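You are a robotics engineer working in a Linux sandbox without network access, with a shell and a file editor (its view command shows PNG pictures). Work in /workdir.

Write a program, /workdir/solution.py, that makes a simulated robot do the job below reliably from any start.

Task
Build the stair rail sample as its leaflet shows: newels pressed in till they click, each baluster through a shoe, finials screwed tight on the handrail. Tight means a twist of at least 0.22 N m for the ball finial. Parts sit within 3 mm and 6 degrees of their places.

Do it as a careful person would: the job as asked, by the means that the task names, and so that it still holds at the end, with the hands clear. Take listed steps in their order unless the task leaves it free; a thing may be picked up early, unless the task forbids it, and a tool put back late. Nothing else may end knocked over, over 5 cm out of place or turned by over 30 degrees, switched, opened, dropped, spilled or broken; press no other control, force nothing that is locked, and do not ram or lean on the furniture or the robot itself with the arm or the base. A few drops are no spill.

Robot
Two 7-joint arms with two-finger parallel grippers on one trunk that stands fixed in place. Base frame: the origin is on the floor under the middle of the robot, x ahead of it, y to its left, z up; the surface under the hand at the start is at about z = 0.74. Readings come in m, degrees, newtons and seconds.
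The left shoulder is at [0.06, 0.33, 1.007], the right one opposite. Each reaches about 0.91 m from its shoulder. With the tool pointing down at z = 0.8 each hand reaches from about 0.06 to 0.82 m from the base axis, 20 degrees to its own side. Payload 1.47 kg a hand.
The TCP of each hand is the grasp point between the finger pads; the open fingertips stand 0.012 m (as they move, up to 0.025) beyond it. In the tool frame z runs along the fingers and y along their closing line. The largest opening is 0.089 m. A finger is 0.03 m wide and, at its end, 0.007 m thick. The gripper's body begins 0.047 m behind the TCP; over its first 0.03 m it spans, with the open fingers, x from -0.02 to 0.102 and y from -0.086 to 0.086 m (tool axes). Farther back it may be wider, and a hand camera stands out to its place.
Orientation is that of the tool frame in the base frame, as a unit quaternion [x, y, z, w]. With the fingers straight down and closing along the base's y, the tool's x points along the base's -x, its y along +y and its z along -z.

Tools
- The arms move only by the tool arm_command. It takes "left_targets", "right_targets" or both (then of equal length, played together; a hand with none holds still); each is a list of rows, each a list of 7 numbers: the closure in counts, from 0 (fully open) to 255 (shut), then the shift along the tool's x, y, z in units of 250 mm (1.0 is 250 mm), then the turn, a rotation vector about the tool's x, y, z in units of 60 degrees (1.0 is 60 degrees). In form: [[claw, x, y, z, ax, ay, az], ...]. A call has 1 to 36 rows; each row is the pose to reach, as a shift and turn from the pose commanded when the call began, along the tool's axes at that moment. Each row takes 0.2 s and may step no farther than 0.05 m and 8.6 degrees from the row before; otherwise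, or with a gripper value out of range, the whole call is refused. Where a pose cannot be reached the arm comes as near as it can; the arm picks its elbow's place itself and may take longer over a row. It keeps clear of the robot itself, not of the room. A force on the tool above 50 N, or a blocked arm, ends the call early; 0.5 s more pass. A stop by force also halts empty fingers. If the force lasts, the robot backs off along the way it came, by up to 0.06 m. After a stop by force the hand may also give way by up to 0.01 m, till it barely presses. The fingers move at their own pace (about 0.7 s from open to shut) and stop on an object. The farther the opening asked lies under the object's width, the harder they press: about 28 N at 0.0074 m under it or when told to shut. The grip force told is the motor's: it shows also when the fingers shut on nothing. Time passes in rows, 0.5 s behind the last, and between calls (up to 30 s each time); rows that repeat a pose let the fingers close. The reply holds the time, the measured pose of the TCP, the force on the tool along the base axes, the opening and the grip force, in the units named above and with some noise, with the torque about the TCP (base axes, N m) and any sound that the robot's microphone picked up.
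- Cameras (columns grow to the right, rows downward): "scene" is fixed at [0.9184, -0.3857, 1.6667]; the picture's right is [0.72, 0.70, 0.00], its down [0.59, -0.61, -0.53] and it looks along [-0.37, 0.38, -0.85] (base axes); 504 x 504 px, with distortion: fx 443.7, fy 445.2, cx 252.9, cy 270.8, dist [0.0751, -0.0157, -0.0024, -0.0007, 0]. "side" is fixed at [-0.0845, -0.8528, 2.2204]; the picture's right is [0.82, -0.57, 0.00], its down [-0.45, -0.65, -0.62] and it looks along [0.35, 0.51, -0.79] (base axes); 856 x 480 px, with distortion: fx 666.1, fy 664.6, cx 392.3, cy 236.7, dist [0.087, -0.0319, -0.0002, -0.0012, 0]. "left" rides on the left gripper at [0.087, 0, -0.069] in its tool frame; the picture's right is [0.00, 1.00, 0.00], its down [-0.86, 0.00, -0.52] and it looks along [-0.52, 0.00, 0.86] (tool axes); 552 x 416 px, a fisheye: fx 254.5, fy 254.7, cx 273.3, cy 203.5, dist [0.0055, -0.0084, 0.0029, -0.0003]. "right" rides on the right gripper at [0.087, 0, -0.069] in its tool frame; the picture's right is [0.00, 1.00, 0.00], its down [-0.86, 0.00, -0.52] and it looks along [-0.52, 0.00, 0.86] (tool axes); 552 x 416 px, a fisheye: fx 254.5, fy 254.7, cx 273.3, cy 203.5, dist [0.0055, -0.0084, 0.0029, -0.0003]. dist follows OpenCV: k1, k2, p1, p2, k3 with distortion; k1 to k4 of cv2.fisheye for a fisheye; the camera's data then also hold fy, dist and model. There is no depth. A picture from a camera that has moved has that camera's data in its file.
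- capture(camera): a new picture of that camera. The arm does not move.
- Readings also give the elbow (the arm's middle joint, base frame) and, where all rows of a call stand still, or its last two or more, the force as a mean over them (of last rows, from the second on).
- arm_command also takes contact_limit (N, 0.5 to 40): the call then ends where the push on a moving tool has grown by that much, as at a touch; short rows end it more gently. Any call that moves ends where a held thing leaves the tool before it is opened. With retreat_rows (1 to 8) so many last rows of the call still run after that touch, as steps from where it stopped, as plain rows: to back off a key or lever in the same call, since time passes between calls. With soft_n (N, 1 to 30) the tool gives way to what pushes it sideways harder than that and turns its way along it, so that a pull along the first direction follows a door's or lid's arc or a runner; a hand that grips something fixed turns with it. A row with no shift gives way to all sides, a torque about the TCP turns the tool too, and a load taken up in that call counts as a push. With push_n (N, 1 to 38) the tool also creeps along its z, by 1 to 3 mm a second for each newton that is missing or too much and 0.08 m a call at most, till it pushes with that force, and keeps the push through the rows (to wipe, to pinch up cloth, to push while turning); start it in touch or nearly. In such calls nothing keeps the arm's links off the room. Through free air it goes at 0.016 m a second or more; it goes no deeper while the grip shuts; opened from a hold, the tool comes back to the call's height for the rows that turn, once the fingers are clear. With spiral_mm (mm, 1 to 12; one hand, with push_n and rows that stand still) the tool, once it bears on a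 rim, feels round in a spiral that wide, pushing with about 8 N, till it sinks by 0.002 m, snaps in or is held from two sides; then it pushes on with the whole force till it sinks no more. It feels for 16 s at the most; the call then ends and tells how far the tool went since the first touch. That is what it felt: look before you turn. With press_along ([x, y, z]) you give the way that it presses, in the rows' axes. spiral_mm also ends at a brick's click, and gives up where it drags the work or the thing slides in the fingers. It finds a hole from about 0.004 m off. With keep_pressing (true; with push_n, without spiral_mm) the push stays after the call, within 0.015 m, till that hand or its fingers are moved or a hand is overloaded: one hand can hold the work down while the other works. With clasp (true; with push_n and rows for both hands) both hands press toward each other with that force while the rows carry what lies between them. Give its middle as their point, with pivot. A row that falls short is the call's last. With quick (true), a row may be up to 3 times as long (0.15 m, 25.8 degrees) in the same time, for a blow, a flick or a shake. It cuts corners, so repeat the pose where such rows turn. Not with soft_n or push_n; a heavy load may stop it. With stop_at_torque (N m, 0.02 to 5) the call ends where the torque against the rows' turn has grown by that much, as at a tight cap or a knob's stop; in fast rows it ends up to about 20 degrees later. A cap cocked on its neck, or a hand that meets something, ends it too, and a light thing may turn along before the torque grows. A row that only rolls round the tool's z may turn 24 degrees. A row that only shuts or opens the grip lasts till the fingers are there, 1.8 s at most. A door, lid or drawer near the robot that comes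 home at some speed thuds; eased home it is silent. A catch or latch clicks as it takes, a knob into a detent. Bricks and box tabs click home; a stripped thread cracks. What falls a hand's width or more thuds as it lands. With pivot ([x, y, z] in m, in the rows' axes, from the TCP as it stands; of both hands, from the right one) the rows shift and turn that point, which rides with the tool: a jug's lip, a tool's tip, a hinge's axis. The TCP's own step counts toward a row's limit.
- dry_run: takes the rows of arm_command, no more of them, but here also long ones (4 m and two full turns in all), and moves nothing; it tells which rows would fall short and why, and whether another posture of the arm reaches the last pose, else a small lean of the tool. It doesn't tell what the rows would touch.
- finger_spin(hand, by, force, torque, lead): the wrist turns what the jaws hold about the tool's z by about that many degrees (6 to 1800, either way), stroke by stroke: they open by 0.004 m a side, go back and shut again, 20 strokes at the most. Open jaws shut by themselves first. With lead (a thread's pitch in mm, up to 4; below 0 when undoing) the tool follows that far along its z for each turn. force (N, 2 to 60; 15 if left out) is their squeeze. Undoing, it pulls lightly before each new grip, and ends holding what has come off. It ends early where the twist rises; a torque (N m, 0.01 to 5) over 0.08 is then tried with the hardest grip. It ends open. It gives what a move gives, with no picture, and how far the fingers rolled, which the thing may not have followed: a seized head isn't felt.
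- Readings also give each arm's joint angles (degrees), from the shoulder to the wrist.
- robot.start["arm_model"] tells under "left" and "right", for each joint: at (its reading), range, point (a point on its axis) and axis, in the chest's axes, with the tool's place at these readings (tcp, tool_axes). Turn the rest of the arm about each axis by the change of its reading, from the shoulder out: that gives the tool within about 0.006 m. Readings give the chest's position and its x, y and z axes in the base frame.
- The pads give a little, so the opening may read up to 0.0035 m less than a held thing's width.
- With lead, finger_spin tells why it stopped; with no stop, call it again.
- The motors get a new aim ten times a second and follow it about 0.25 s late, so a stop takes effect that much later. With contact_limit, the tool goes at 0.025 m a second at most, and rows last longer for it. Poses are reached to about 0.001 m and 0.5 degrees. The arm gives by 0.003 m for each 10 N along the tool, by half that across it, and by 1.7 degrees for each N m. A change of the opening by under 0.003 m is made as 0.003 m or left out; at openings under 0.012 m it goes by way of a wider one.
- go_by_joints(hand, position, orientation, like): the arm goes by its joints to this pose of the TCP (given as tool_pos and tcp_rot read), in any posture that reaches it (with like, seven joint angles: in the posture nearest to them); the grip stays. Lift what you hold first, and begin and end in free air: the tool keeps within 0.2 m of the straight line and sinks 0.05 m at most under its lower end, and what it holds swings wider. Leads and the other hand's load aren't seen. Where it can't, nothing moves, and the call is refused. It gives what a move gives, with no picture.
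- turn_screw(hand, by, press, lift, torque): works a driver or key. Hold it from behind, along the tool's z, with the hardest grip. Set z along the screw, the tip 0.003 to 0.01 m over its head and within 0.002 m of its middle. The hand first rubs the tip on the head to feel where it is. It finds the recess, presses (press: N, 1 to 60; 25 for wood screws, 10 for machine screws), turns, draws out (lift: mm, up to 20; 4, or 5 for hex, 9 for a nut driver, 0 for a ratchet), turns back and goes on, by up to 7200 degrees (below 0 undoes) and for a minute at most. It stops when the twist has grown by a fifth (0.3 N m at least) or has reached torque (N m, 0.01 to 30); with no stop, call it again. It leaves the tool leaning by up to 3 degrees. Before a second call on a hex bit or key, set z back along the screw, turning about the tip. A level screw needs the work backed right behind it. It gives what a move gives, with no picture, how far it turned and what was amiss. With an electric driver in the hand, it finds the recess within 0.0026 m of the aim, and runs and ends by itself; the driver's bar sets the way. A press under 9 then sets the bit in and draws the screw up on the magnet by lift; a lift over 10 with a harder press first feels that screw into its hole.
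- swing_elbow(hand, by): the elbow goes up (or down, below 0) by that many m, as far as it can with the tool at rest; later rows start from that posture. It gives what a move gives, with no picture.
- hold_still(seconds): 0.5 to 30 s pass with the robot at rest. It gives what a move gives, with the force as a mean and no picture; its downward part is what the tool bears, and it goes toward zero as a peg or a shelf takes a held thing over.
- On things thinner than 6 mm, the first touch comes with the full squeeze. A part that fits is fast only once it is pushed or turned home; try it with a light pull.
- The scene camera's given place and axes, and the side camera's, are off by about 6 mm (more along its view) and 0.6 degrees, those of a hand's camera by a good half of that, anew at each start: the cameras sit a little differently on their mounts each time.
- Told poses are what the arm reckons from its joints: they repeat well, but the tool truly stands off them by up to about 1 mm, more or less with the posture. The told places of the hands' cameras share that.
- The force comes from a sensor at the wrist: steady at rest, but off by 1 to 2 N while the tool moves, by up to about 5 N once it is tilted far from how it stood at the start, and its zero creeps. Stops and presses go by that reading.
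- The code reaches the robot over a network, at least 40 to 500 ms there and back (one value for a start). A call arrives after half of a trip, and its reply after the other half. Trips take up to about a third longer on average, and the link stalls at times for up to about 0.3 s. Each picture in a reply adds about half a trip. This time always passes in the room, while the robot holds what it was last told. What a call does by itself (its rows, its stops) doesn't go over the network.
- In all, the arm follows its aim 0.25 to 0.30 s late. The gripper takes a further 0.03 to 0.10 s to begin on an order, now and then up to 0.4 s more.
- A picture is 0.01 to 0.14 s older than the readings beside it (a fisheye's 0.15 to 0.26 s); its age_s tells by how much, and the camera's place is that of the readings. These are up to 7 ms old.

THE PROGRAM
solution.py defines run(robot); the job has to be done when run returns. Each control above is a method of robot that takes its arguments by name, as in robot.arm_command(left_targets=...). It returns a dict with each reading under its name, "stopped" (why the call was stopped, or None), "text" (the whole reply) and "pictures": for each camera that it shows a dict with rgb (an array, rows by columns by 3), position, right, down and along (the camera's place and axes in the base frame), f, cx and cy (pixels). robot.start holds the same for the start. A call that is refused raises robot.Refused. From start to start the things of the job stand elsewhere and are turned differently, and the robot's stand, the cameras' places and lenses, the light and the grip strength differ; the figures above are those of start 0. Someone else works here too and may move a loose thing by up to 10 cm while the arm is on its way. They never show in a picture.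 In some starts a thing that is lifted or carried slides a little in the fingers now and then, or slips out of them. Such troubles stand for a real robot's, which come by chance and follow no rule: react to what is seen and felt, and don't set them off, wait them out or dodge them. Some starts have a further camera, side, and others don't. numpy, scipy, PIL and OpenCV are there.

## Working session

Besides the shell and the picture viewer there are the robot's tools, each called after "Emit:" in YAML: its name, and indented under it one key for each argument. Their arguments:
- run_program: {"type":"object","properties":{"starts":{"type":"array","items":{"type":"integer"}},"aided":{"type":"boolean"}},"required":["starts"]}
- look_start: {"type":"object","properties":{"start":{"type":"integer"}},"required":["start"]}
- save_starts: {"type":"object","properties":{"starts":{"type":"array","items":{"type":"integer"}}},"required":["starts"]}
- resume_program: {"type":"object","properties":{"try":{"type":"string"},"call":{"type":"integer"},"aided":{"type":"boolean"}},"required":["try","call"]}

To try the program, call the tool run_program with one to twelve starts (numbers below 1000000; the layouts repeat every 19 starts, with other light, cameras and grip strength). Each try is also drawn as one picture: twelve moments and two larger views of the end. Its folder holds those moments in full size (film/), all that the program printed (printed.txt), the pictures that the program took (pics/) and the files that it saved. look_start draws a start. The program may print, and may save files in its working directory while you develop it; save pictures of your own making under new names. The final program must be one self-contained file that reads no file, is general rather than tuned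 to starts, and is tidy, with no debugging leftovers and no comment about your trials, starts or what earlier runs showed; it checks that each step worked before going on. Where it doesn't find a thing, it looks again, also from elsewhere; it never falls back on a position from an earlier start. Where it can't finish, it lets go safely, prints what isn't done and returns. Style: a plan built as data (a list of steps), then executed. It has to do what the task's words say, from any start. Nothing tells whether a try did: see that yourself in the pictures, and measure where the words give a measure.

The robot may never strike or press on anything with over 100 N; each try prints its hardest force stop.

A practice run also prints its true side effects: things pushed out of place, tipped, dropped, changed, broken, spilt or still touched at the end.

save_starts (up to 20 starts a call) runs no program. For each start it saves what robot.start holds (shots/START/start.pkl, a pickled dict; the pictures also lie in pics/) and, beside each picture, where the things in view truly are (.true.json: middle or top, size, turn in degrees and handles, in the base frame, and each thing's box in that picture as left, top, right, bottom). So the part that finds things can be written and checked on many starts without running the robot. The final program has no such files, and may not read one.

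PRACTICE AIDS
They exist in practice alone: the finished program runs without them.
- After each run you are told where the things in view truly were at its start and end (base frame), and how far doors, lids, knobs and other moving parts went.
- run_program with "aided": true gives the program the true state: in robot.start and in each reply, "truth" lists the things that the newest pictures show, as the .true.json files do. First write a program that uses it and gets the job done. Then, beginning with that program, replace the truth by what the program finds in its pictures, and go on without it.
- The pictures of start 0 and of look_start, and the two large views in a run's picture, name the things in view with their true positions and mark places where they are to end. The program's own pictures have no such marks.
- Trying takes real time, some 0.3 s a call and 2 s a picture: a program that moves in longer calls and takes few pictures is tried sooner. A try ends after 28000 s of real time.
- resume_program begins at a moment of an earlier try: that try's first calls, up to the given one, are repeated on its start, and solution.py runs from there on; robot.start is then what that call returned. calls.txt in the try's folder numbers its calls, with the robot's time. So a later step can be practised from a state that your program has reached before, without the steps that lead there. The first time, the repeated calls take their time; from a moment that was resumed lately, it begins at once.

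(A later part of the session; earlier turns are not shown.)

```bash
cd /workdir; cat src/70_work.py
```

```text
# ---------------------------------------------------------------- the work

SURVEY = [(0.60, 0.36, 20), (0.66, 0.28, 90), (0.45, 0.30, 90), (0.58, 0.10, 180),
          (0.62, 0.42, 180), (0.66, 0.35, 270), (0.55, 0.12, 270), (0.45, 0.42, 270)]
# Steps across and along the fingers' closing line at which a part that catches is tried again.
PECKS = sorted(itertools.product(range(-4, 5), range(-2, 3)), key=lambda peck: peck[0] ** 2 + 2.5 * peck[1] ** 2)[1:31]
PECKS += [(way * steps, 0) for steps in range(5, 10) for way in (1, -1)]
# With a smaller share of its edges borne out in a close view, a thing counts as gone.
LEAST_SHARE = defaultdict(lambda: 0.18, {BASE: 0.35, SHOE_RAIL: 0.45, HANDRAIL: 0.45, SHOE: 0.25,
                                         TWISTED: 0.1, KNUCKLE: 0.1})


def level_axes(tool):
    """Axes across the fingers' closing line, along it and upward."""
    across = unit(np.cross(tool[:3, 1], UP))
    return np.c_[across, np.cross(UP, across), UP]


class Workshop(Layout):
    """The two hands at work on the things on the table."""

    def __init__(self, robot):
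        super().__init__([Hand(robot, name) for name in HANDS])
        self.mishaps = (Trouble, robot.Refused)

    def other(self, hand):
        return self.hands[hand is self.hands[0]]

    # ------------------------------------------------------------ getting about

    def room_for(self, hand):
        return room_of(self.without(hand.held), self.other(hand).boxes())

    def stop_at(self, hand, tools, margin=0.012):
        """The first of the tool poses that is within reach and clear of things, with a posture for it, or None."""
        room = self.room_for(hand)
        for tool, joints, strain in zip(tools, *hand.chain.postures(np.array(tools))):
            if np.isfinite(strain) and hand.clearance(joints[None], hand.opening, room) > margin:
                return Stop(tool, joints)
        return None

    def travel(self, hand, stop):
        hand.travel(stop, self.room_for(hand))

    def park(self, hand):
        tool = tool_pose((0.30, 0.5 * hand.side, 1.1), 180)
        if distance(hand.tool, tool) > 0.02:
            self.travel(hand, Stop(tool, hand.chain.postures(tool[None])[0][0]))

    # ------------------------------------------------------------ looking

    def look_round(self, hand):
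        """Views of the hand's half of the table, from other spots each time; the first ones calibrate its camera."""
        self.park(self.other(hand))
        views = []
        for x, y, yaw in SURVEY:
            aside = self.rng.uniform(-1, 1, 3) * (0.03, 0.05, 20) * (hand.colour is not None)
            x, y, yaw = np.array([x, y * hand.side, yaw * hand.side]) + aside
            tools = [tool_pose((x - back, y, z), yaw) for z in (1.04, 1.09) for back in (0, 0.04)]
            stop = self.stop_at(hand, tools, 0.02)
            if stop:
                self.travel(hand, stop)
                hand.open_to(WIDEST)
                views.append(hand.look())
        if hand.colour is None:
            hand.colour = np.median([view.table_colour() for view in views], 0)
            for view in views:
                view.balance(hand.colour)
            hand.mount = calibrate(views)
        return views

    def look_at(self, hand, spots, yaw):
        """A view from above of each spot that the hand can get over; yaw is the turn of the tool it likes best."""
        stances = list(itertools.product((0.07, 0.12, 0.19, 0.26), (0, 25, -25), (0, 180, 90, 270)))
        views = []
        for spot in spots:
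            stop = self.stop_at(hand, [tool_pose(spot, yaw + spin, tilt) @ shift(z=-height)
                                       for height, tilt, spin in stances])
            if stop:
                self.travel(hand, stop)
                views.append(hand.look())
        return views

    def look_aside(self, hand):
        """A view from a little beside where the hand is, or None; there a baluster's foot stands out from its shoe."""
        start = hand.aim
        for aside in (start @ shift(y=0.034), start @ shift(y=-0.034)):
            path = hand.chain.follow(hand.joints, line(start, aside))
            if path is not None and hand.clearance(path, hand.opening, self.room_for(hand), hand.load) > 0.008:
                hand.move(aside)
                view = hand.look()
                hand.move(start)
                return view
        return None

    def look_everywhere(self):
        return [view for hand in self.hands for view in self.look_round(hand)]

    def search_for(self, lost=None):
        """Looks round, and seeks anew the lost part and whatever else is not clearly where it was."""
        views, doubtful = self.look_everywhere(), []
        for share, base in Search(views).candidates("base", BASE, [])[:1] if lost and lost.shape is BASE else []:
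            if share > CONVINCING:
                lost.faint = distance(base.pose, lost.pose) < 0.004
                self.set_pose(lost, base.pose)
        for part in self.without(*self.named("base")):
            if part.seat is None or part is lost:
                pose, share, edges = self.refit(part, clearest(views, part.middle, 6), on_table(1.5, 1), search=False)
                if edges > 60 and (share < 0.5 or part is lost):
                    doubtful.append((share + 0.15, part))
                elif part.seat is None:
                    part.pose = pose
        self.parts = self.without(*(part for _, part in doubtful))
        find_kit(views, self.parts, True, doubtful)

    def refit(self, part, views, free, pivot=None, search=True, sunk=0.0):
        """The part's pose as the views show it, the share of its edges that they bear out, and how many they show."""
        others = self.without(part)
        pose = fit(part.shape, shift(z=-sunk) @ part.pose, views, free, others, pivot, search)
        return pose, *support(part.shape, pose, views, others)

    def locate(self, part, views, free, search=True, check=True):
        """Corrects the pose of a part as far as the views show it; with check, it has to be there."""
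        pose, share, edges = self.refit(part, views, free, search=search)
        if edges < 25:
            return
        if share >= LEAST_SHARE[part.shape] or not check:
            self.set_pose(part, pose)
        elif not part.faint:
            part.faint = True
            raise Lost(part)

    def measure_grip(self, hand, view):
        """Notices whether the held part has slid in the fingers.

        Of two readings, unslid and slid, one is believed; returns the step that makes up for the other one.
        """
        part, is_bar = hand.held, hand.held.shape in (TWISTED, KNUCKLE)
        view = is_bar and self.look_aside(hand) or view
        part.pose, axes, pivot = view.tool @ hand.grip, view.tool[:3, :3], carry(view.tool, (0, 0, 0.01))
        close, share, _ = self.refit(part, [view], freedom((0.7, 0.3, 0.7), (0, 0.5, 0), axes), pivot, search=False)
        slid = [self.refit(part, [view], freedom((4, 0.3, 4), (0, 5, 0), axes), pivot, sunk=sunk) for sunk in (0, 0.012)]
        far, better, _ = max(slid, key=lambda reading: reading[1] - 3 * distance(reading[0], close))
        close = part.pose if is_bar else close
        believed, other = (far, close) if better > share + 0.1 else (close, far)
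        hand.grip = inverse(view.tool) @ believed
        part.pose = hand.tool @ hand.grip
        return (believed - other)[:2, 3]

    def measure_seat(self, place, seat, views):
        """Where the part has to go: the seat, shifted as the parts that receive it stand off theirs."""
        self.locate(self.base, views, on_table(2.5, 0.7))
        pose = self.base.pose @ seat
        hosts = [part for part in self.parts if part.seat is not None and part.name.endswith(place.host)
                 and abs(part.place.x - place.x) <= place.span]
        for host in hosts:
            self.locate(host, views, on_table(1, np.degrees(MM / max(host.shape.boxes[1][0, 0], 0.03))), check=False)
        if hosts:
            nominal = np.array([self.seat_of(host.place)[:2, 3] for host in hosts])
            found = np.array([host.pose[:3, 3] for host in hosts])
            along = found[-1] - found[0] if len(hosts) > 1 else hosts[0].pose[:3, 0]
            yaw = (np.degrees(np.arctan2(*(along @ pose[:3, :3])[1::-1])) + 45) % 90 - 45
            pose = shift(*found.mean(0)[:2]) @ turn("z", yaw) @ shift(*-nominal.mean(0)) @ pose
        return pose

    def inspect(self, part, views):
        """Makes sure that a part that was just built in is there, and that a shoe, which nothing guides, sits true."""
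        seat = part.pose
        self.locate(part, views, on_table(2.5, 5) if part.shape is SHOE else on_table(1, 1))
        if part.shape is not SHOE:
            self.set_pose(part, seat)
        elif distance(part.pose, seat) > 0.0025 or angle_between(part.pose, seat) > 4:
            part.seat = None
            raise Trouble("the shoe stands off its hole")

    # ------------------------------------------------------------ taking and leaving

    def take(self, hand, part, visit):
        grasp = inverse(visit.pose) @ visit.tool
        hand.open_to(visit.opening)
        ends = [carry(part.pose, part.shape.middle + (x * MM, 0, 0)) for x in HANDLING[part.shape].ends]
        views = self.look_at(hand, ends, yaw_of(visit.tool))
        self.travel(hand, visit.outside)
        self.locate(part, views + [hand.look()], on_table(2.5, 2.5, 0.6, part.leaning))
        tool, unladen = part.pose @ grasp, hand.torque
        hand.way_out = [tool @ inverse(visit.tool) @ visit.outside.tool]
        hand.move(hand.way_out[0])
        if not hand.move(tool, 0.004, contact_limit=8):
            raise Lost(part)
        try:
            self.pinch(hand, part, visit)
        except Lost:
            hand.open_to(visit.opening)
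            raise
        part.seat, part.leaning = None, False
        hand.hold(part, visit._replace(pose=part.pose))
        hand.way_out = [visit.raised.tool @ inverse(visit.tool) @ tool]
        hand.back_out()
        if part.shape is HANDRAIL and np.linalg.norm(hand.torque - unladen) > 0.16:
            raise Lost(part, "is not held at its middle")

    def pinch(self, hand, part, visit):
        """Shuts the fingers on the part, and sees that they have it and where it has come to lie."""
        hand.open_to(0)
        if not -0.004 < hand.opening - visit.width < (0.015 if visit.askew else 0.002):
            raise Lost(part)
        part.pose = part.pose @ turn("z", visit.askew)
        view, across = hand.look(), 5 if visit.askew else 0.7
        free = freedom((across, 1.5, 0.5 + part.leaning), (0, 2 * part.leaning, 2 * bool(visit.askew)),
                       level_axes(hand.tool))
        self.locate(part, [view], free, search=bool(visit.askew), check=not visit.askew)
        if part.shape is SHOE_RAIL and self.is_shifted(part, view):
            raise Lost(part)

    def is_shifted(self, rail, view):
        """Whether a rail whose ends are out of sight fits the view better with its holes shifted lengthwise."""
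        others, free = self.without(rail), freedom((5, 0, 0), (0, 0, 0), rail.pose[:3, :3])
        poses = [fit(rail.shape, rail.pose @ shift(x * MM), [view], free, others) for x in range(-96, 97, 12)]
        shifted = [pose for pose in poses if distance(pose, rail.pose) > 0.005]
        return max(support(rail.shape, pose, [view], others)[0] for pose in shifted) \
            > support(rail.shape, rail.pose, [view], others)[0] + 0.04

    def lower(self, hand, pose, hint):
        """Lowers the held part to the pose and tells whether it got there.

        Where the part catches, it feels for the way on: first by the hint, then in small steps all round.
        """
        handling, goal = HANDLING[hand.held.shape], pose @ inverse(hand.grip)
        hand.way_out = [shift(z=hand.aim[2, 3] - goal[2, 3]) @ goal]
        hand.move(hand.way_out[0], 0.005)
        pecks = handling.play * np.array(PECKS) @ level_axes(goal)[:2, :2].T
        spot, least = np.zeros(2), np.inf
        while True:
            hand.move(shift(*spot, -0.004) @ goal, 0.002, contact_limit=handling.touch)
            left = hand.tool[2, 3] - goal[2, 3]
            if left < least - 0.003:
                first = hint if np.isinf(least) else np.zeros(2)
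                least, spots = left, [first] * int(np.linalg.norm(first - spot) > 0.0008) + list(spot + pecks)
            if left < handling.home or not spots:
                return left < handling.home
            spot = spots.pop(0)
            hand.play([shift(z=0.0025) @ hand.aim, shift(*spot, left + 0.0025) @ goal])

    def let_go(self, hand, visit):
        hand.held, hand.way_out = None, [hand.aim @ inverse(visit.tool) @ visit.outside.tool]
        hand.open_to(visit.opening)
        hand.back_out()

    def put_down(self, hand, visit):
        part = hand.held
        self.travel(hand, visit.raised)
        self.lower(hand, visit.pose, self.measure_grip(hand, hand.look()))
        self.let_go(hand, visit)
        part.pose = righted(part.shape, visit.pose)

    def drag(self, part):
        """Draws a low part a little way into the open, with the shut fingertips pressed on its top or in its bore."""
        top, step = carry(part.pose, part.shape.corners)[:, 2].max(), shift(*self.roomiest_step(part))
        hand, room, down = self.hands[int(part.middle[1] < 0)], room_of(self.without(part)), shift(z=-0.028)
        tools = [tool_pose((*part.middle[:2], top + finger_tip(0) + 0.02), yaw) for yaw in range(0, 360, 30)]
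        tools = [tool for tool in tools if np.min(hand_gaps(down @ np.array([tool, step @ tool]), 0, room)) > 0.002]
        self.park(self.other(hand))
        hand.open_to(0)
        stop = tools and top < TABLE + 0.07 and part.shape is not FINIAL and self.stop_at(hand, tools)
        if stop:
            self.travel(hand, stop)
            hand.way_out = [step @ stop.tool]
            is_on_top = not hand.move(down @ hand.aim, 0.003, contact_limit=4)
            hand.move(step @ hand.aim, 0.003, **{"push_n" if is_on_top else "contact_limit": 18})
            hand.aim = hand.tool
            hand.back_out()

    def screw(self, hand):
        """Spins the finial in the hand down its stud and tells whether it is tight; one that binds early is undone."""
        hand.held, turned = None, 0
        for _ in range(8):
            reply = hand.robot.finger_spin(hand=hand.name, by=1800, torque=0.3, lead=1.25)
            hand.note(reply)
            turned += reply["fingers rolled"]
            if "torque" in str(hand.stopped):
                if turned > 1440:
                    return True
                hand.note(hand.robot.finger_spin(hand=hand.name, by=-turned - 180, lead=-1.25))
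                turned = 0
        return False

    # ------------------------------------------------------------ the steps

    def survey(self, _):
        find_kit(self.look_everywhere(), self.parts)
        if len(self.parts) < KIT_SIZE:
            self.search_for()
        if not self.named("base"):
            raise Trouble("the base is not to be seen")
        self.mark_ground()

    def lay_ready(self, place):
        """Rearranges things till a part can be brought straight to the place; returns that move, or None."""
        for _ in range(8):
            move, is_direct = self.next_move(place)
            if is_direct:
                move.part.place = place
                return move
            if not move:
                break
            self.park(self.other(move.arm))
            self.take(move.arm, move.part, move.take)
            self.put_down(move.arm, move.leave)
        return None

    def build_in(self, place):
        if self.built_at(place):
            return
        move = self.lay_ready(place)
        if not move:
            for part in self.loose_for(place, self.parts)[:1]:
                self.drag(part)
                raise Lost(part, "cannot be brought to its place as it lay")
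            raise Trouble(f"no {place.name} is to be seen")
        part, hand, slide = move.part, move.arm, HANDLING[move.part.shape].slide
        seat = shift(z=-slide) @ inverse(self.base.pose) @ move.leave.pose
        self.park(self.other(hand))
        before = self.look_at(hand, [carry(self.base.pose, (x * MM, 0, z * MM)) for x, z in place.looks],
                              yaw_of(move.leave.tool))
        pose = self.measure_seat(place, seat, before) if before else None
        self.take(hand, part, move.take)
        self.travel(hand, move.leave.raised)
        view = hand.look()
        hint = self.measure_grip(hand, view)
        pose = pose if before else self.measure_seat(place, seat, [view])
        if not self.lower(hand, shift(z=slide) @ pose, hint):
            raise Lost(part, "does not go in")
        is_fast = part.shape is not FINIAL or self.screw(hand)
        self.let_go(hand, move.leave)
        part.seat, part.pose = inverse(self.base.pose) @ pose, pose
        if not is_fast:
            raise Stuck("the finial does not get tight")
        self.inspect(part, [hand.look()])

    def press(self, place):
        """Presses a newel, with the fingertips on both sides of its stud, harder and harder till it clicks."""
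        newel = self.built_at(place)
        tools = newel.pose @ np.array([tool_pose((0, 0, 0.27), yaw) for yaw in range(0, 360, 45)])
        strain, hand, above = min(((strain, hand, Stop(tool, joints)) for hand in self.hands
                                   for tool, joints, strain in zip(tools, *hand.chain.postures(tools))),
                                  key=lambda item: item[0] + distance(item[1].tool, item[2].tool))
        if np.isinf(strain):
            raise Stuck(f"the {newel.name} is out of reach")
        self.park(self.other(hand))
        hand.open_to(0.014)
        self.travel(hand, above)
        self.locate(newel, [hand.look()], on_table(1, 1), check=False)
        hand.way_out = [shift(*newel.pose[:3, 3] + (0, 0, 0.27) - above.tool[:3, 3]) @ above.tool]
        on_top = shift(z=finger_tip(0.014) - 0.09) @ hand.way_out[0]
        hand.move(hand.way_out[0])
        rest = hand.force
        if not hand.move(shift(z=0.008) @ on_top, 0.004, contact_limit=6):
            raise Trouble(f"the fingers do not get past the stud of the {newel.name}")
        hand.move(shift(z=-0.003) @ on_top, 0.002, contact_limit=5)
        for _ in range(10):
            push = hand.force - rest
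            if "snap" in hand.text or push[2] > 46:
                break
            hand.move(shift(*push[:2] / 4000, -np.clip((48 - push[2]) / 3000, 0.002, 0.008)) @ hand.aim, 0.001)
        clicked = "snap" in hand.text
        hand.back_out()
        if not clicked:
            raise Trouble(f"the {newel.name} did not click")

    # ------------------------------------------------------------ the plan

    def clear_hands(self):
        """Gets the hands out of tight places; what they hold goes back to where it came from."""
        for hand in self.hands:
            hand.back_out()
            if hand.held:
                self.put_down(hand, hand.origin)

    def work_through(self, plan):
        """Carries out the steps in their order and returns those that are not done."""
        done, failures, trouble = [], Counter(), None
        while len(done) < len(plan):
            step = next(step for step in plan if step not in done)
            try:
                if trouble:
                    self.clear_hands()
                    self.search_for(getattr(trouble, "part", None))
                    done = [step for step in done if step.action in ("survey", "lay_ready") or self.built_at(step.place)]
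                    trouble = None
                else:
                    getattr(self, step.action)(step.place)
                    done.append(step)
            except self.mishaps as new:
                print(f"Trouble at {step}: {new}")
                trouble = new
                failures[step] += 1
                if failures[step] > getattr(new, "retries", 2):
                    break
        return [step for step in plan if step not in done]

    def stand_clear(self):
        for _ in range(3):
            try:
                self.clear_hands()
                for hand in self.hands:
                    self.park(hand)
                return
            except self.mishaps as trouble:
                print(f"Trouble in clearing the hands: {trouble}")


class Step(namedtuple("Step", "action place")):
    def __str__(self):
        where = f" {self.place.name} at {self.place.x} mm" if self.place else ""
        return self.action.replace("_", " ") + where


# The leaflet's order. Before the balusters wall the table off, the later parts are laid ready.
PLAN = [Step("survey", None),
        *[Step("build_in", place) for place in RAIL + SHOES],
        *[Step("lay_ready", place) for place in FINIALS + TOP + SKIRTS + NEWELS],
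        *[Step("build_in", place) for place in BALUSTERS],
        *[Step(action, place) for place in NEWELS for action in ("build_in", "press")],
        *[Step("build_in", place) for place in SKIRTS + TOP + FINIALS]]


def run(robot):
    shop = Workshop(robot)
    undone = shop.work_through(PLAN)
    shop.stand_clear()
    print("Not done: " + "; ".join(map(str, undone)) if undone else "The stair rail sample is built.")
```

```bash
cd /workdir; cat src/50_plan.py src/65_layout.py
```

```text
# ---------------------------------------------------------------- planning grasps and paths

FURNITURE = box_table([(200, 1600, -900, 900, 600, TABLE / MM), (-120, 180, -480, 480, 600, 765),
                       (-100, 30, -50, 50, 600, 1700), (1060, 1600, -900, 900, 600, 1000),
                       (0, 1600, 860, 1000, 600, 1700), (0, 1600, -1000, -860, 600, 1700)])
COLUMNS = box_table([(-10, 130, y - 70, y + 70, 740, 1080) for y in (-330, 330)])
RETREATS = [(0.07, 0), (0.05, 0.04), (0.02, 0.06), (0.045, 0), (0.1, 0), (0.07, 0.07), (0.13, 0), (0.02, 0.11)]

Grasps = namedtuple("Grasps", "tools costs width")
Stop = namedtuple("Stop", "tool joints")
Visit = namedtuple("Visit", "pose tool askew width opening outside raised")
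Move = namedtuple("Move", "part arm take leave cost")


class Handling:
    """How a shape is gripped and how it goes into its seat, in millimetres.

    It is gripped across its y on patches (x0, x1, z0, z1). heart is where the pads had best be and need the least
    area they cover. hover is the height over the seat for a last look, slide what it goes by its own weight and
    play how far it may be off and still go in. It is lowered till it is pushed back with touch newtons; with less
    than home to go, it has found its way in. ends are the places along a long part that need a look of their own.
    most_lean limits how the hand may stand at the seat. A small part may be pinched askew by the degrees listed:
    it then turns square in the fingers. sideways is the (width, patch) by which it may be gripped across its z.
    """

    def __init__(self, shape, width, patches, heart, need, hover, home, play, slide=0, touch=6, ends=(),
                 leans=range(-180, 180, 5), most_lean=91, askew=(0,), sideways=None):
        self.shape, self.touch, self.ends, self.most_lean, self.askew = shape, touch, ends, most_lean, askew
        self.hover, self.home, self.play, self.slide = hover * MM, home * MM, play * MM, slide * MM
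        self.sides = np.array(shape.alike()[::max(1, shape.turns // 12)])
        groups = [self._group(lean, patch, heart, need, width * MM) for lean in leans for patch in patches]
        for roll, lean in itertools.product((90, -90) if sideways else (), range(-30, 31, 10)):
            group = self._group(lean, sideways[1], (0, 0), need, sideways[0] * MM)
            groups.append(Grasps(shift(*shape.middle) @ turn("x", roll) @ group.tools, group.costs + 3, group.width))
        self.groups = [group for group in groups if len(group.tools)]

    @staticmethod
    def _group(lean, patch, heart, need, width):
        """The grasps on one patch at one lean, the cheapest first."""
        (x0, x1, z0, z1), tip = patch, finger_tip(width) / MM
        spots = np.stack(np.meshgrid(np.linspace(x0, x1, 15), 0, np.linspace(z0, z1, 15)), -1).reshape(-1, 3)
        centred = tool_pose(np.clip([heart[0], 0, heart[1]], spots.min(0), spots.max(0)), 0, lean)
        offsets = np.stack(np.meshgrid([-16, -10, -5, 0, 5, 10, 16], 0, np.arange(-tip - 8, 15, 1.5)), -1)
        offsets = offsets.reshape(-1, 3)
        x, _, z = np.moveaxis(carry(inverse(centred), spots) - offsets[:, None], -1, 0)
        touched = (np.abs(x) < 14) & (z < tip - 1) & (z > tip - 36)
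        area = touched.mean(1) * (x1 - x0) * (z1 - z0) + 1e-9
        off = np.linalg.norm((touched @ spots)[:, ::2] / (touched.sum(1)[:, None] + 1e-9) - heart, axis=1)
        costs = 1.5 * need / area + off / 60 + np.abs(offsets[:, 0]) / 40 + np.abs(offsets[:, 2] + 5) / 100
        order = np.argsort(costs)
        order = order[area[order] > need]
        tools = np.tile(centred, (len(order), 1, 1))
        tools[:, :3, 3] = carry(centred, offsets[order]) * MM
        return Grasps(tools, costs[order], width)


UPRIGHT = range(-60, 61, 5)
ON_NEWEL = dict(width=42, heart=(0, 158), need=330, hover=37, home=14, play=1.2)
ON_BALUSTER = dict(width=12.7, patches=[(-6, 6, 152, 182), (-6, 6, 40, 78)], heart=(0, 168), need=150, hover=90,
                   home=22, play=0.9)
ON_SKIRT = dict(width=59, patches=[(-29, 29, 0, 17.5)], heart=(0, 9), need=70, hover=223, home=10, play=1.2, slide=20)
HANDLING = {handling.shape: handling for handling in [
    Handling(SHOE_RAIL, 46, [(x - 14, x + 14, 0, 16) for x in (0, -55, 55)], (0, 8), 150, hover=30, home=6, play=1,
             touch=4, leans=UPRIGHT),
    Handling(HANDRAIL, 52, [(-14, 14, 9, 33)], (0, 20), 330, hover=68, home=5, play=1, touch=3, ends=NEWEL_HOLES,
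             leans=UPRIGHT, sideways=(40, (-14, 14, -20, 20))),
    Handling(SHOE, 32, [(-16, 16, 0, 9.5)], (0, 5), 28, hover=25, home=10, play=1,
             askew=(0, 15, -15, 30, -30, 42, -42)),
    Handling(TWISTED, **ON_BALUSTER), Handling(KNUCKLE, **ON_BALUSTER),
    Handling(WHITE_NEWEL, patches=[(-21, 21, 135, 178), (-21, 21, 85, 125), (-21, 21, 25, 62)], **ON_NEWEL),
    Handling(OAK_NEWEL, patches=[(-21, 21, 148, 178), (-21, 21, 25, 62)], **ON_NEWEL),
    Handling(WHITE_SKIRT, **ON_SKIRT), Handling(OAK_SKIRT, **ON_SKIRT),
    Handling(FINIAL, 35, [(-4, 4, 30.4, 38.4)], (0, 34.4), 55, hover=48, home=10.5, play=1.2, touch=4,
             most_lean=1, sideways=(52, (-4, 4, -4, 4)))]}


def room_of(parts, *more, slack=0.0):
    """The boxes of the furniture and of the parts; the latter are taken to be smaller all round by slack."""
    boxes = (placed(part.pose, part.shape.boxes) for part in parts)
    return joined([FURNITURE, COLUMNS, *more, *((poses, halves - slack) for poses, halves in boxes)])


def hand_gaps(tools, opening, room, far=0.02):
    """The least gap of the fingers and of the rest of the hand to the room, for each tool pose."""
    poses, halves = box_table(gripper_rows(opening))
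    found = gaps(tools[:, None] @ poses, halves, room, far)
    return found[:, :4].min(1), found[:, 4:].min(1)


def near(room, point, radius):
    keep = point_gaps(point[None], room)[0] < radius
    return room[0][keep], room[1][keep]


def lean_of(tools):
    """Radians by which tools lean away from pointing straight down."""
    return np.arccos(np.clip(-tools[..., 2, 2], -1, 1))


class Site:
    """A pose at which a part is taken or left, among other things. The ways to hold it are keyed (side, group).

    A seat is entered from the part's hover, any other site from where the part is free of its surroundings.
    """

    def __init__(self, part, pose, others, is_seat=False, askew=0, slack=0.0):
        shape = part.shape
        self.part, self.pose, self.others, self.askew, self.handling = part, pose, others, askew, HANDLING[shape]
        self.around = room_of(others, slack=slack)
        self.room = joined([self.around, placed(pose, shape.boxes)])
        self.close = near(self.room, carry(pose, shape.middle), 0.35)
        self.rise = self.handling.hover - self.handling.slide if is_seat else 0.02 + next(
            z for z in np.arange(0.005, 1, 0.005)
            if gaps(*placed(shift(z=z) @ pose, shape.boxes), self.around).min() > 0.0015)
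        self.sides = pose @ turn("z", askew) @ self.handling.sides
        self.firsts = self.sides[:, None] @ np.array([group.tools[0] for group in self.handling.groups])
        self.usable = (is_seat | (np.abs(self.firsts[..., 2, 1]) < 0.55)) & \
            (lean_of(self.firsts) < np.radians(self.handling.most_lean if is_seat else 91))
        self._postures, self._costs, self._crowding, self._visits = {}, {}, {}, {}

    def costs(self, arm):
        """What each key costs the arm as far as is known: 0 before it is tried, infinite where it is of no use."""
        return self._costs.setdefault(arm, np.where(self.usable, 0.0, np.inf))

    def reach(self, arm, groups):
        """Works out the arm's postures for the groups that are marked True."""
        costs = self.costs(arm)
        new = (costs == 0) & groups
        if new.any():
            postures, strains = arm.chain.postures(self.firsts[new])
            costs[new] = strains + 0.35 * lean_of(self.firsts[new]) ** 2
            self._postures.update({(arm, tuple(key)): posture for key, posture in zip(np.argwhere(new), postures)})

    def keys(self, arm):
        """(key, posture, cost) of the ways to hold it that the arm has been found to reach."""
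        costs = self.costs(arm)
        return [(key, self._postures[arm, key], costs[key])
                for key in map(tuple, np.argwhere((costs > 0) & np.isfinite(costs)))]

    def tools(self, key):
        return self.sides[key[0]] @ self.handling.groups[key[1]].tools

    def crowding(self, key):
        """For each grasp of a key: what its lack of room costs, and the opening with which to come and go."""
        if key not in self._crowding:
            tools, width = self.tools(key), self.handling.groups[key[1]].width
            costs, openings = np.full(len(tools), np.inf), np.zeros(len(tools))
            shut = hand_gaps(tools, width, near(self.around, tools[0, :3, 3], 0.12), 0.004)[0]
            span = width * np.abs(turn("z", self.askew)[0, :2]).sum()
            for play, penalty in ((0.005, 0), (0.0025, 0.7)):
                tried = np.flatnonzero(np.isinf(costs) & (shut > 0.0014))
                fingers, body = hand_gaps(tools[tried], span + 2 * play, self.close)
                fingers = np.minimum(fingers, shut[tried])
                cost = penalty + 2 * np.exp(-np.maximum(body, 0) / 0.005) + np.exp(-np.maximum(fingers, 0) / 0.001)
                costs[tried] = np.where((fingers > 0.0014) & (body > 0.004), cost, np.inf)
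                openings[tried] = span + 2 * play
            self._crowding[key] = costs, openings
            for table in self._costs.values() if np.isinf(costs).all() else []:
                table[key] = np.inf
        return self._crowding[key]

    def visit(self, arm, key, grasp):
        """The ways of the empty and of the laden hand at a grasp, or None where they are not clear."""
        if (arm, key, grasp) not in self._visits:
            self._visits[arm, key, grasp] = self._visit(arm, key, grasp)
        if self._visits[arm, key, grasp] is None:
            self.costs(arm)[key] = np.inf
        return self._visits[arm, key, grasp]

    def _visit(self, arm, key, grasp):
        tool, opening, width = self.tools(key)[grasp], self.crowding(key)[1][grasp], self.handling.groups[key[1]].width
        joints, arrived = arm.chain.solve(tool, self._postures[arm, key], limits=Chain.EASY)
        lifted = line(tool, shift(z=self.rise) @ tool)
        laden = arm.sweep(joints[0], lifted, width, self.around) if arrived[0] else None
        for back, up in [] if laden is None else RETREATS:
            outside = shift(z=up) @ tool @ shift(z=-back)
            empty = arm.sweep(joints[0], line(tool, outside, 0.01), opening, self.room)
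            if empty is not None and all(arm.clearance(empty[-1:], wide, self.room) > 0.007
                                         for wide in (opening, 0.012, 0.04, 0.07)):
                return Visit(self.pose, tool, self.askew, width, opening,
                             Stop(outside, empty[-1]), Stop(lifted[-1], laden[-1]))
        return None

    def is_open(self, arms):
        """Whether any hand gets at the part."""
        for arm in arms:
            self.reach(arm, True)
            for key, _, _ in self.keys(arm):
                costs = self.crowding(key)[0] + self.handling.groups[key[1]].costs
                if np.isfinite(costs.min()) and self.visit(arm, key, costs.argmin()):
                    return True
        return False


def best_move(arms, here, there, below=np.inf):
    """The cheapest move of one hand between two sites, or None; leave.pose is the part's pose at its end."""
    handling, ranked, best, routeless = here.handling, [], None, set()
    for arm in arms:
        for site, other in ((here, there), (there, here)):
            site.reach(arm, np.isfinite(other.costs(arm)).any(0))
        ends = {}
        for key, last, cost in there.keys(arm):
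            ends.setdefault(key[1], []).append((key, last, cost))
        for key, first, cost in here.keys(arm):
            ranked += [(cost + more + 0.1 * np.abs(first - last).max(), arm, key, end)
                       for end, last, more in ends.get(key[1], [])]
    ranked.sort(key=lambda item: item[0] + handling.groups[item[2][1]].costs[0])
    for cost, arm, key, end in ranked:
        own = handling.groups[key[1]].costs
        if cost + own[0] > below - 0.15:
            break
        if (arm, key) in routeless or np.isinf(here.costs(arm)[key] + there.costs(arm)[end]) \
                or np.isinf(here.crowding(key)[0]).all():
            continue
        costs = cost + own + here.crowding(key)[0] + there.crowding(end)[0]
        grasp = costs.argmin()
        take = here.visit(arm, key, grasp) if costs[grasp] < below else None
        leave = take and there.visit(arm, end, grasp)
        if leave:
            load = placed(inverse(take.tool) @ here.pose, handling.shape.boxes)
            if arm.route(take.raised.joints, leave.raised.joints, take.width, here.around, load) is None:
                routeless.add((arm, key))
                continue
            pose = there.pose @ handling.sides[end[0]] @ inverse(handling.sides[key[0]])
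            best, below = Move(here.part, arm, take, leave._replace(pose=pose), costs[grasp]), costs[grasp]
    return best

# ---------------------------------------------------------------- choosing moves

# Where a part belongs on the base (mm). It goes onto the hosts within span of it; looks are spots (x, z) of the
# base that have to be seen beforehand, as the laden hand's camera misses them.
Place = namedtuple("Place", "name x z host span looks", defaults=("nothing", 0, ()))
RAIL = [Place("shoe rail", 0, 32)]
SHOES = [Place("shoe", x, 48, "shoe rail", 102) for x in BALUSTER_HOLES]
BALUSTERS = [Place(kind + " baluster", x, 8, "shoe rail", 102)
             for kind, x in zip(("twisted", "knuckle", "knuckle", "twisted"), BALUSTER_HOLES)]
NEWELS = [Place(kind + " newel", x, 10, looks=((x, 32),)) for kind, x in zip(("white", "oak"), NEWEL_HOLES)]
SKIRTS = [Place(kind + " skirt", x, 32, "newel") for kind, x in zip(("white", "oak"), NEWEL_HOLES)]
TOP = [Place("handrail", 0, 190, "newel", 170, tuple((x, 200) for x in NEWEL_HOLES))]
FINIALS = [Place("finial", x, 230, "newel") for x in NEWEL_HOLES]
PLACES = RAIL + SHOES + BALUSTERS + NEWELS + SKIRTS + TOP + FINIALS


class Layout:
    """The things on the table, and the moves by which a part gets to its place.

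    slack is by how much the fingers may come closer to other things than they like, in taking a part.
    """

    def __init__(self, hands):
        self.hands, self.parts, self.ground, self.rng = hands, [], None, np.random.default_rng(0)
        self.slack = 0.0

    @property
    def base(self):
        return self.named("base")[0]

    def named(self, name):
        return [part for part in self.parts if part.name == name]

    def without(self, *parts):
        return [part for part in self.parts if part not in parts]

    def built_at(self, place):
        return next((part for part in self.parts if part.place is place and part.seat is not None), None)

    def loose_for(self, place, parts):
        """The loose parts that may go to the place, those that were laid ready for it first."""
        fitting = [part for part in parts if part.name == place.name and part.seat is None]
        return [part for part in fitting if part.place is place] or [part for part in fitting if not part.place] \
            or fitting

    def seat_of(self, place):
        return self.base.pose @ shift(place.x * MM, 0, place.z * MM)

    def set_pose(self, part, pose):
        """Notes where a part is; what is built on it moves along."""
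        part.pose = pose
        if part.seat is not None:
            part.seat = inverse(self.base.pose) @ pose
        for other in self.parts if part.shape is BASE else []:
            if other.seat is not None:
                other.pose = pose @ other.seat

    def mark_ground(self):
        """Notes the stretch of the table on which things may be put down."""
        corners = [carry(part.pose, part.shape.corners)[:, :2] for part in self.without(*self.named("leaflet"))]
        self.ground = cv2.convexHull(np.concatenate(corners).astype(np.float32))

    def sites(self, part, place):
        """The part's present site and its seat, among the things as they will stand when its turn comes."""
        others = self.without(part)
        for earlier in PLACES[:PLACES.index(place)]:
            for used in [] if self.built_at(earlier) else self.loose_for(earlier, others)[:1]:
                others[others.index(used)] = Part("", used.shape, self.seat_of(earlier))
        seat = shift(z=HANDLING[part.shape].slide) @ self.seat_of(place)
        return Site(part, part.pose, others, slack=self.slack), Site(part, seat, others, is_seat=True)

    def next_move(self, place):
        """A move that brings a part to the place, else one that paves the way, else None; and whether it is direct."""
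        for self.slack in (0.0, 0.002):
            direct = self.direct_move(place)
            move = direct or self.detour(place)
            if move:
                break
        return move, bool(direct)

    def direct_move(self, place):
        best = None
        for part in self.loose_for(place, self.parts):
            best = best_move(self.hands, *self.sites(part, place), best.cost if best else np.inf) or best
        return best

    def detour(self, place):
        """A move to somewhere on the table: of a part for the place, else of one that stands in its way."""
        options = self.loose_for(place, self.parts)
        for part in options:
            move = self.relay(part, self.sites(part, place)[1])
            if move:
                return move
        for blocker in filter(None, map(self.blocker_of, options)):
            own = next(place for place in PLACES if place.name == blocker.name and not self.built_at(place))
            move = self.relay(blocker, self.sites(blocker, own)[1])
            if move:
                return move
        return None

    def open_site(self, part, others):
        """The part's present site if any hand gets at it among the others, else None."""
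        sites = (Site(part, part.pose, others, askew=askew, slack=self.slack) for askew in HANDLING[part.shape].askew)
        return next((site for site in sites if site.is_open(self.hands)), None)

    def blocker_of(self, part):
        """A loose part that keeps the hands from this one, or None."""
        loose = sorted((other for other in self.without(part) if other.seat is None and other.shape in HANDLING),
                       key=lambda other: np.linalg.norm(other.middle[:2] - part.middle[:2]))
        for count in range(len(loose) + 1):
            if self.open_site(part, self.without(part, *loose[:count])):
                return loose[count - 1] if count else None
        return None

    def resting_places(self, part):
        """Poses on free ground in which the part would lie still, as they come by chance, with their gaps."""
        is_upset = part.pose[2, 2] < 0.7
        rests = [rest for kind in RESTS[part.shape] for rest in kind if rest.steady and (rest.heights or is_upset)]
        room = joined(placed(other.pose, other.shape.boxes) for other in self.without(part))
        for _ in range(8000):
            pose = rests[self.rng.integers(len(rests))].at(*self.rng.uniform(*AREA.T), self.rng.uniform(0, 360))
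            corners = carry(pose, part.shape.corners[::3])
            if all(cv2.pointPolygonTest(self.ground, corner[:2], True) > 0.015 for corner in corners):
                gap = gaps(*placed(pose, part.shape.boxes), room, 0.1).min()
                if gap > 0.025:
                    yield pose, gap

    def relay(self, part, there, spare=1):
        """The first of two moves that bring the part to there; with a spare move, at need the first of three."""
        here = self.open_site(part, self.without(part))
        best, below, halfway = None, np.inf, []
        for count, (pose, gap) in enumerate(itertools.islice(self.resting_places(part), 150 if here else 0)):
            cramped = 2 * np.exp(-gap / 0.025)
            second = best_move(self.hands, Site(part, pose, there.others), there, below - cramped - 1)
            if second:
                between = Site(part, pose, here.others)
                halfway.append((round(abs(pose[2, 2] - part.pose[2, 2]), 1), second.cost + cramped, count, between))
                first = best_move(self.hands, here, between, below - cramped - second.cost)
                if first:
                    best, below = first, first.cost + second.cost + cramped
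            if best and count > 30:
                break
        if not best and spare and halfway:
            return self.relay(part, min(halfway)[-1], spare - 1)
        return best

    def roomiest_step(self, part):
        """A short step along the table that takes the part away from the things beside it."""
        room = joined(placed(other.pose, other.shape.boxes) for other in self.without(part))

        def room_after(step):
            return sum(gaps(*placed(shift(*step * share) @ part.pose, part.shape.boxes), room).min()
                       for share in (0.3, 1))
        return max((carry(turn("z", yaw), (0.03, 0, 0)) for yaw in self.rng.uniform(0, 360, 50)), key=room_after)
```

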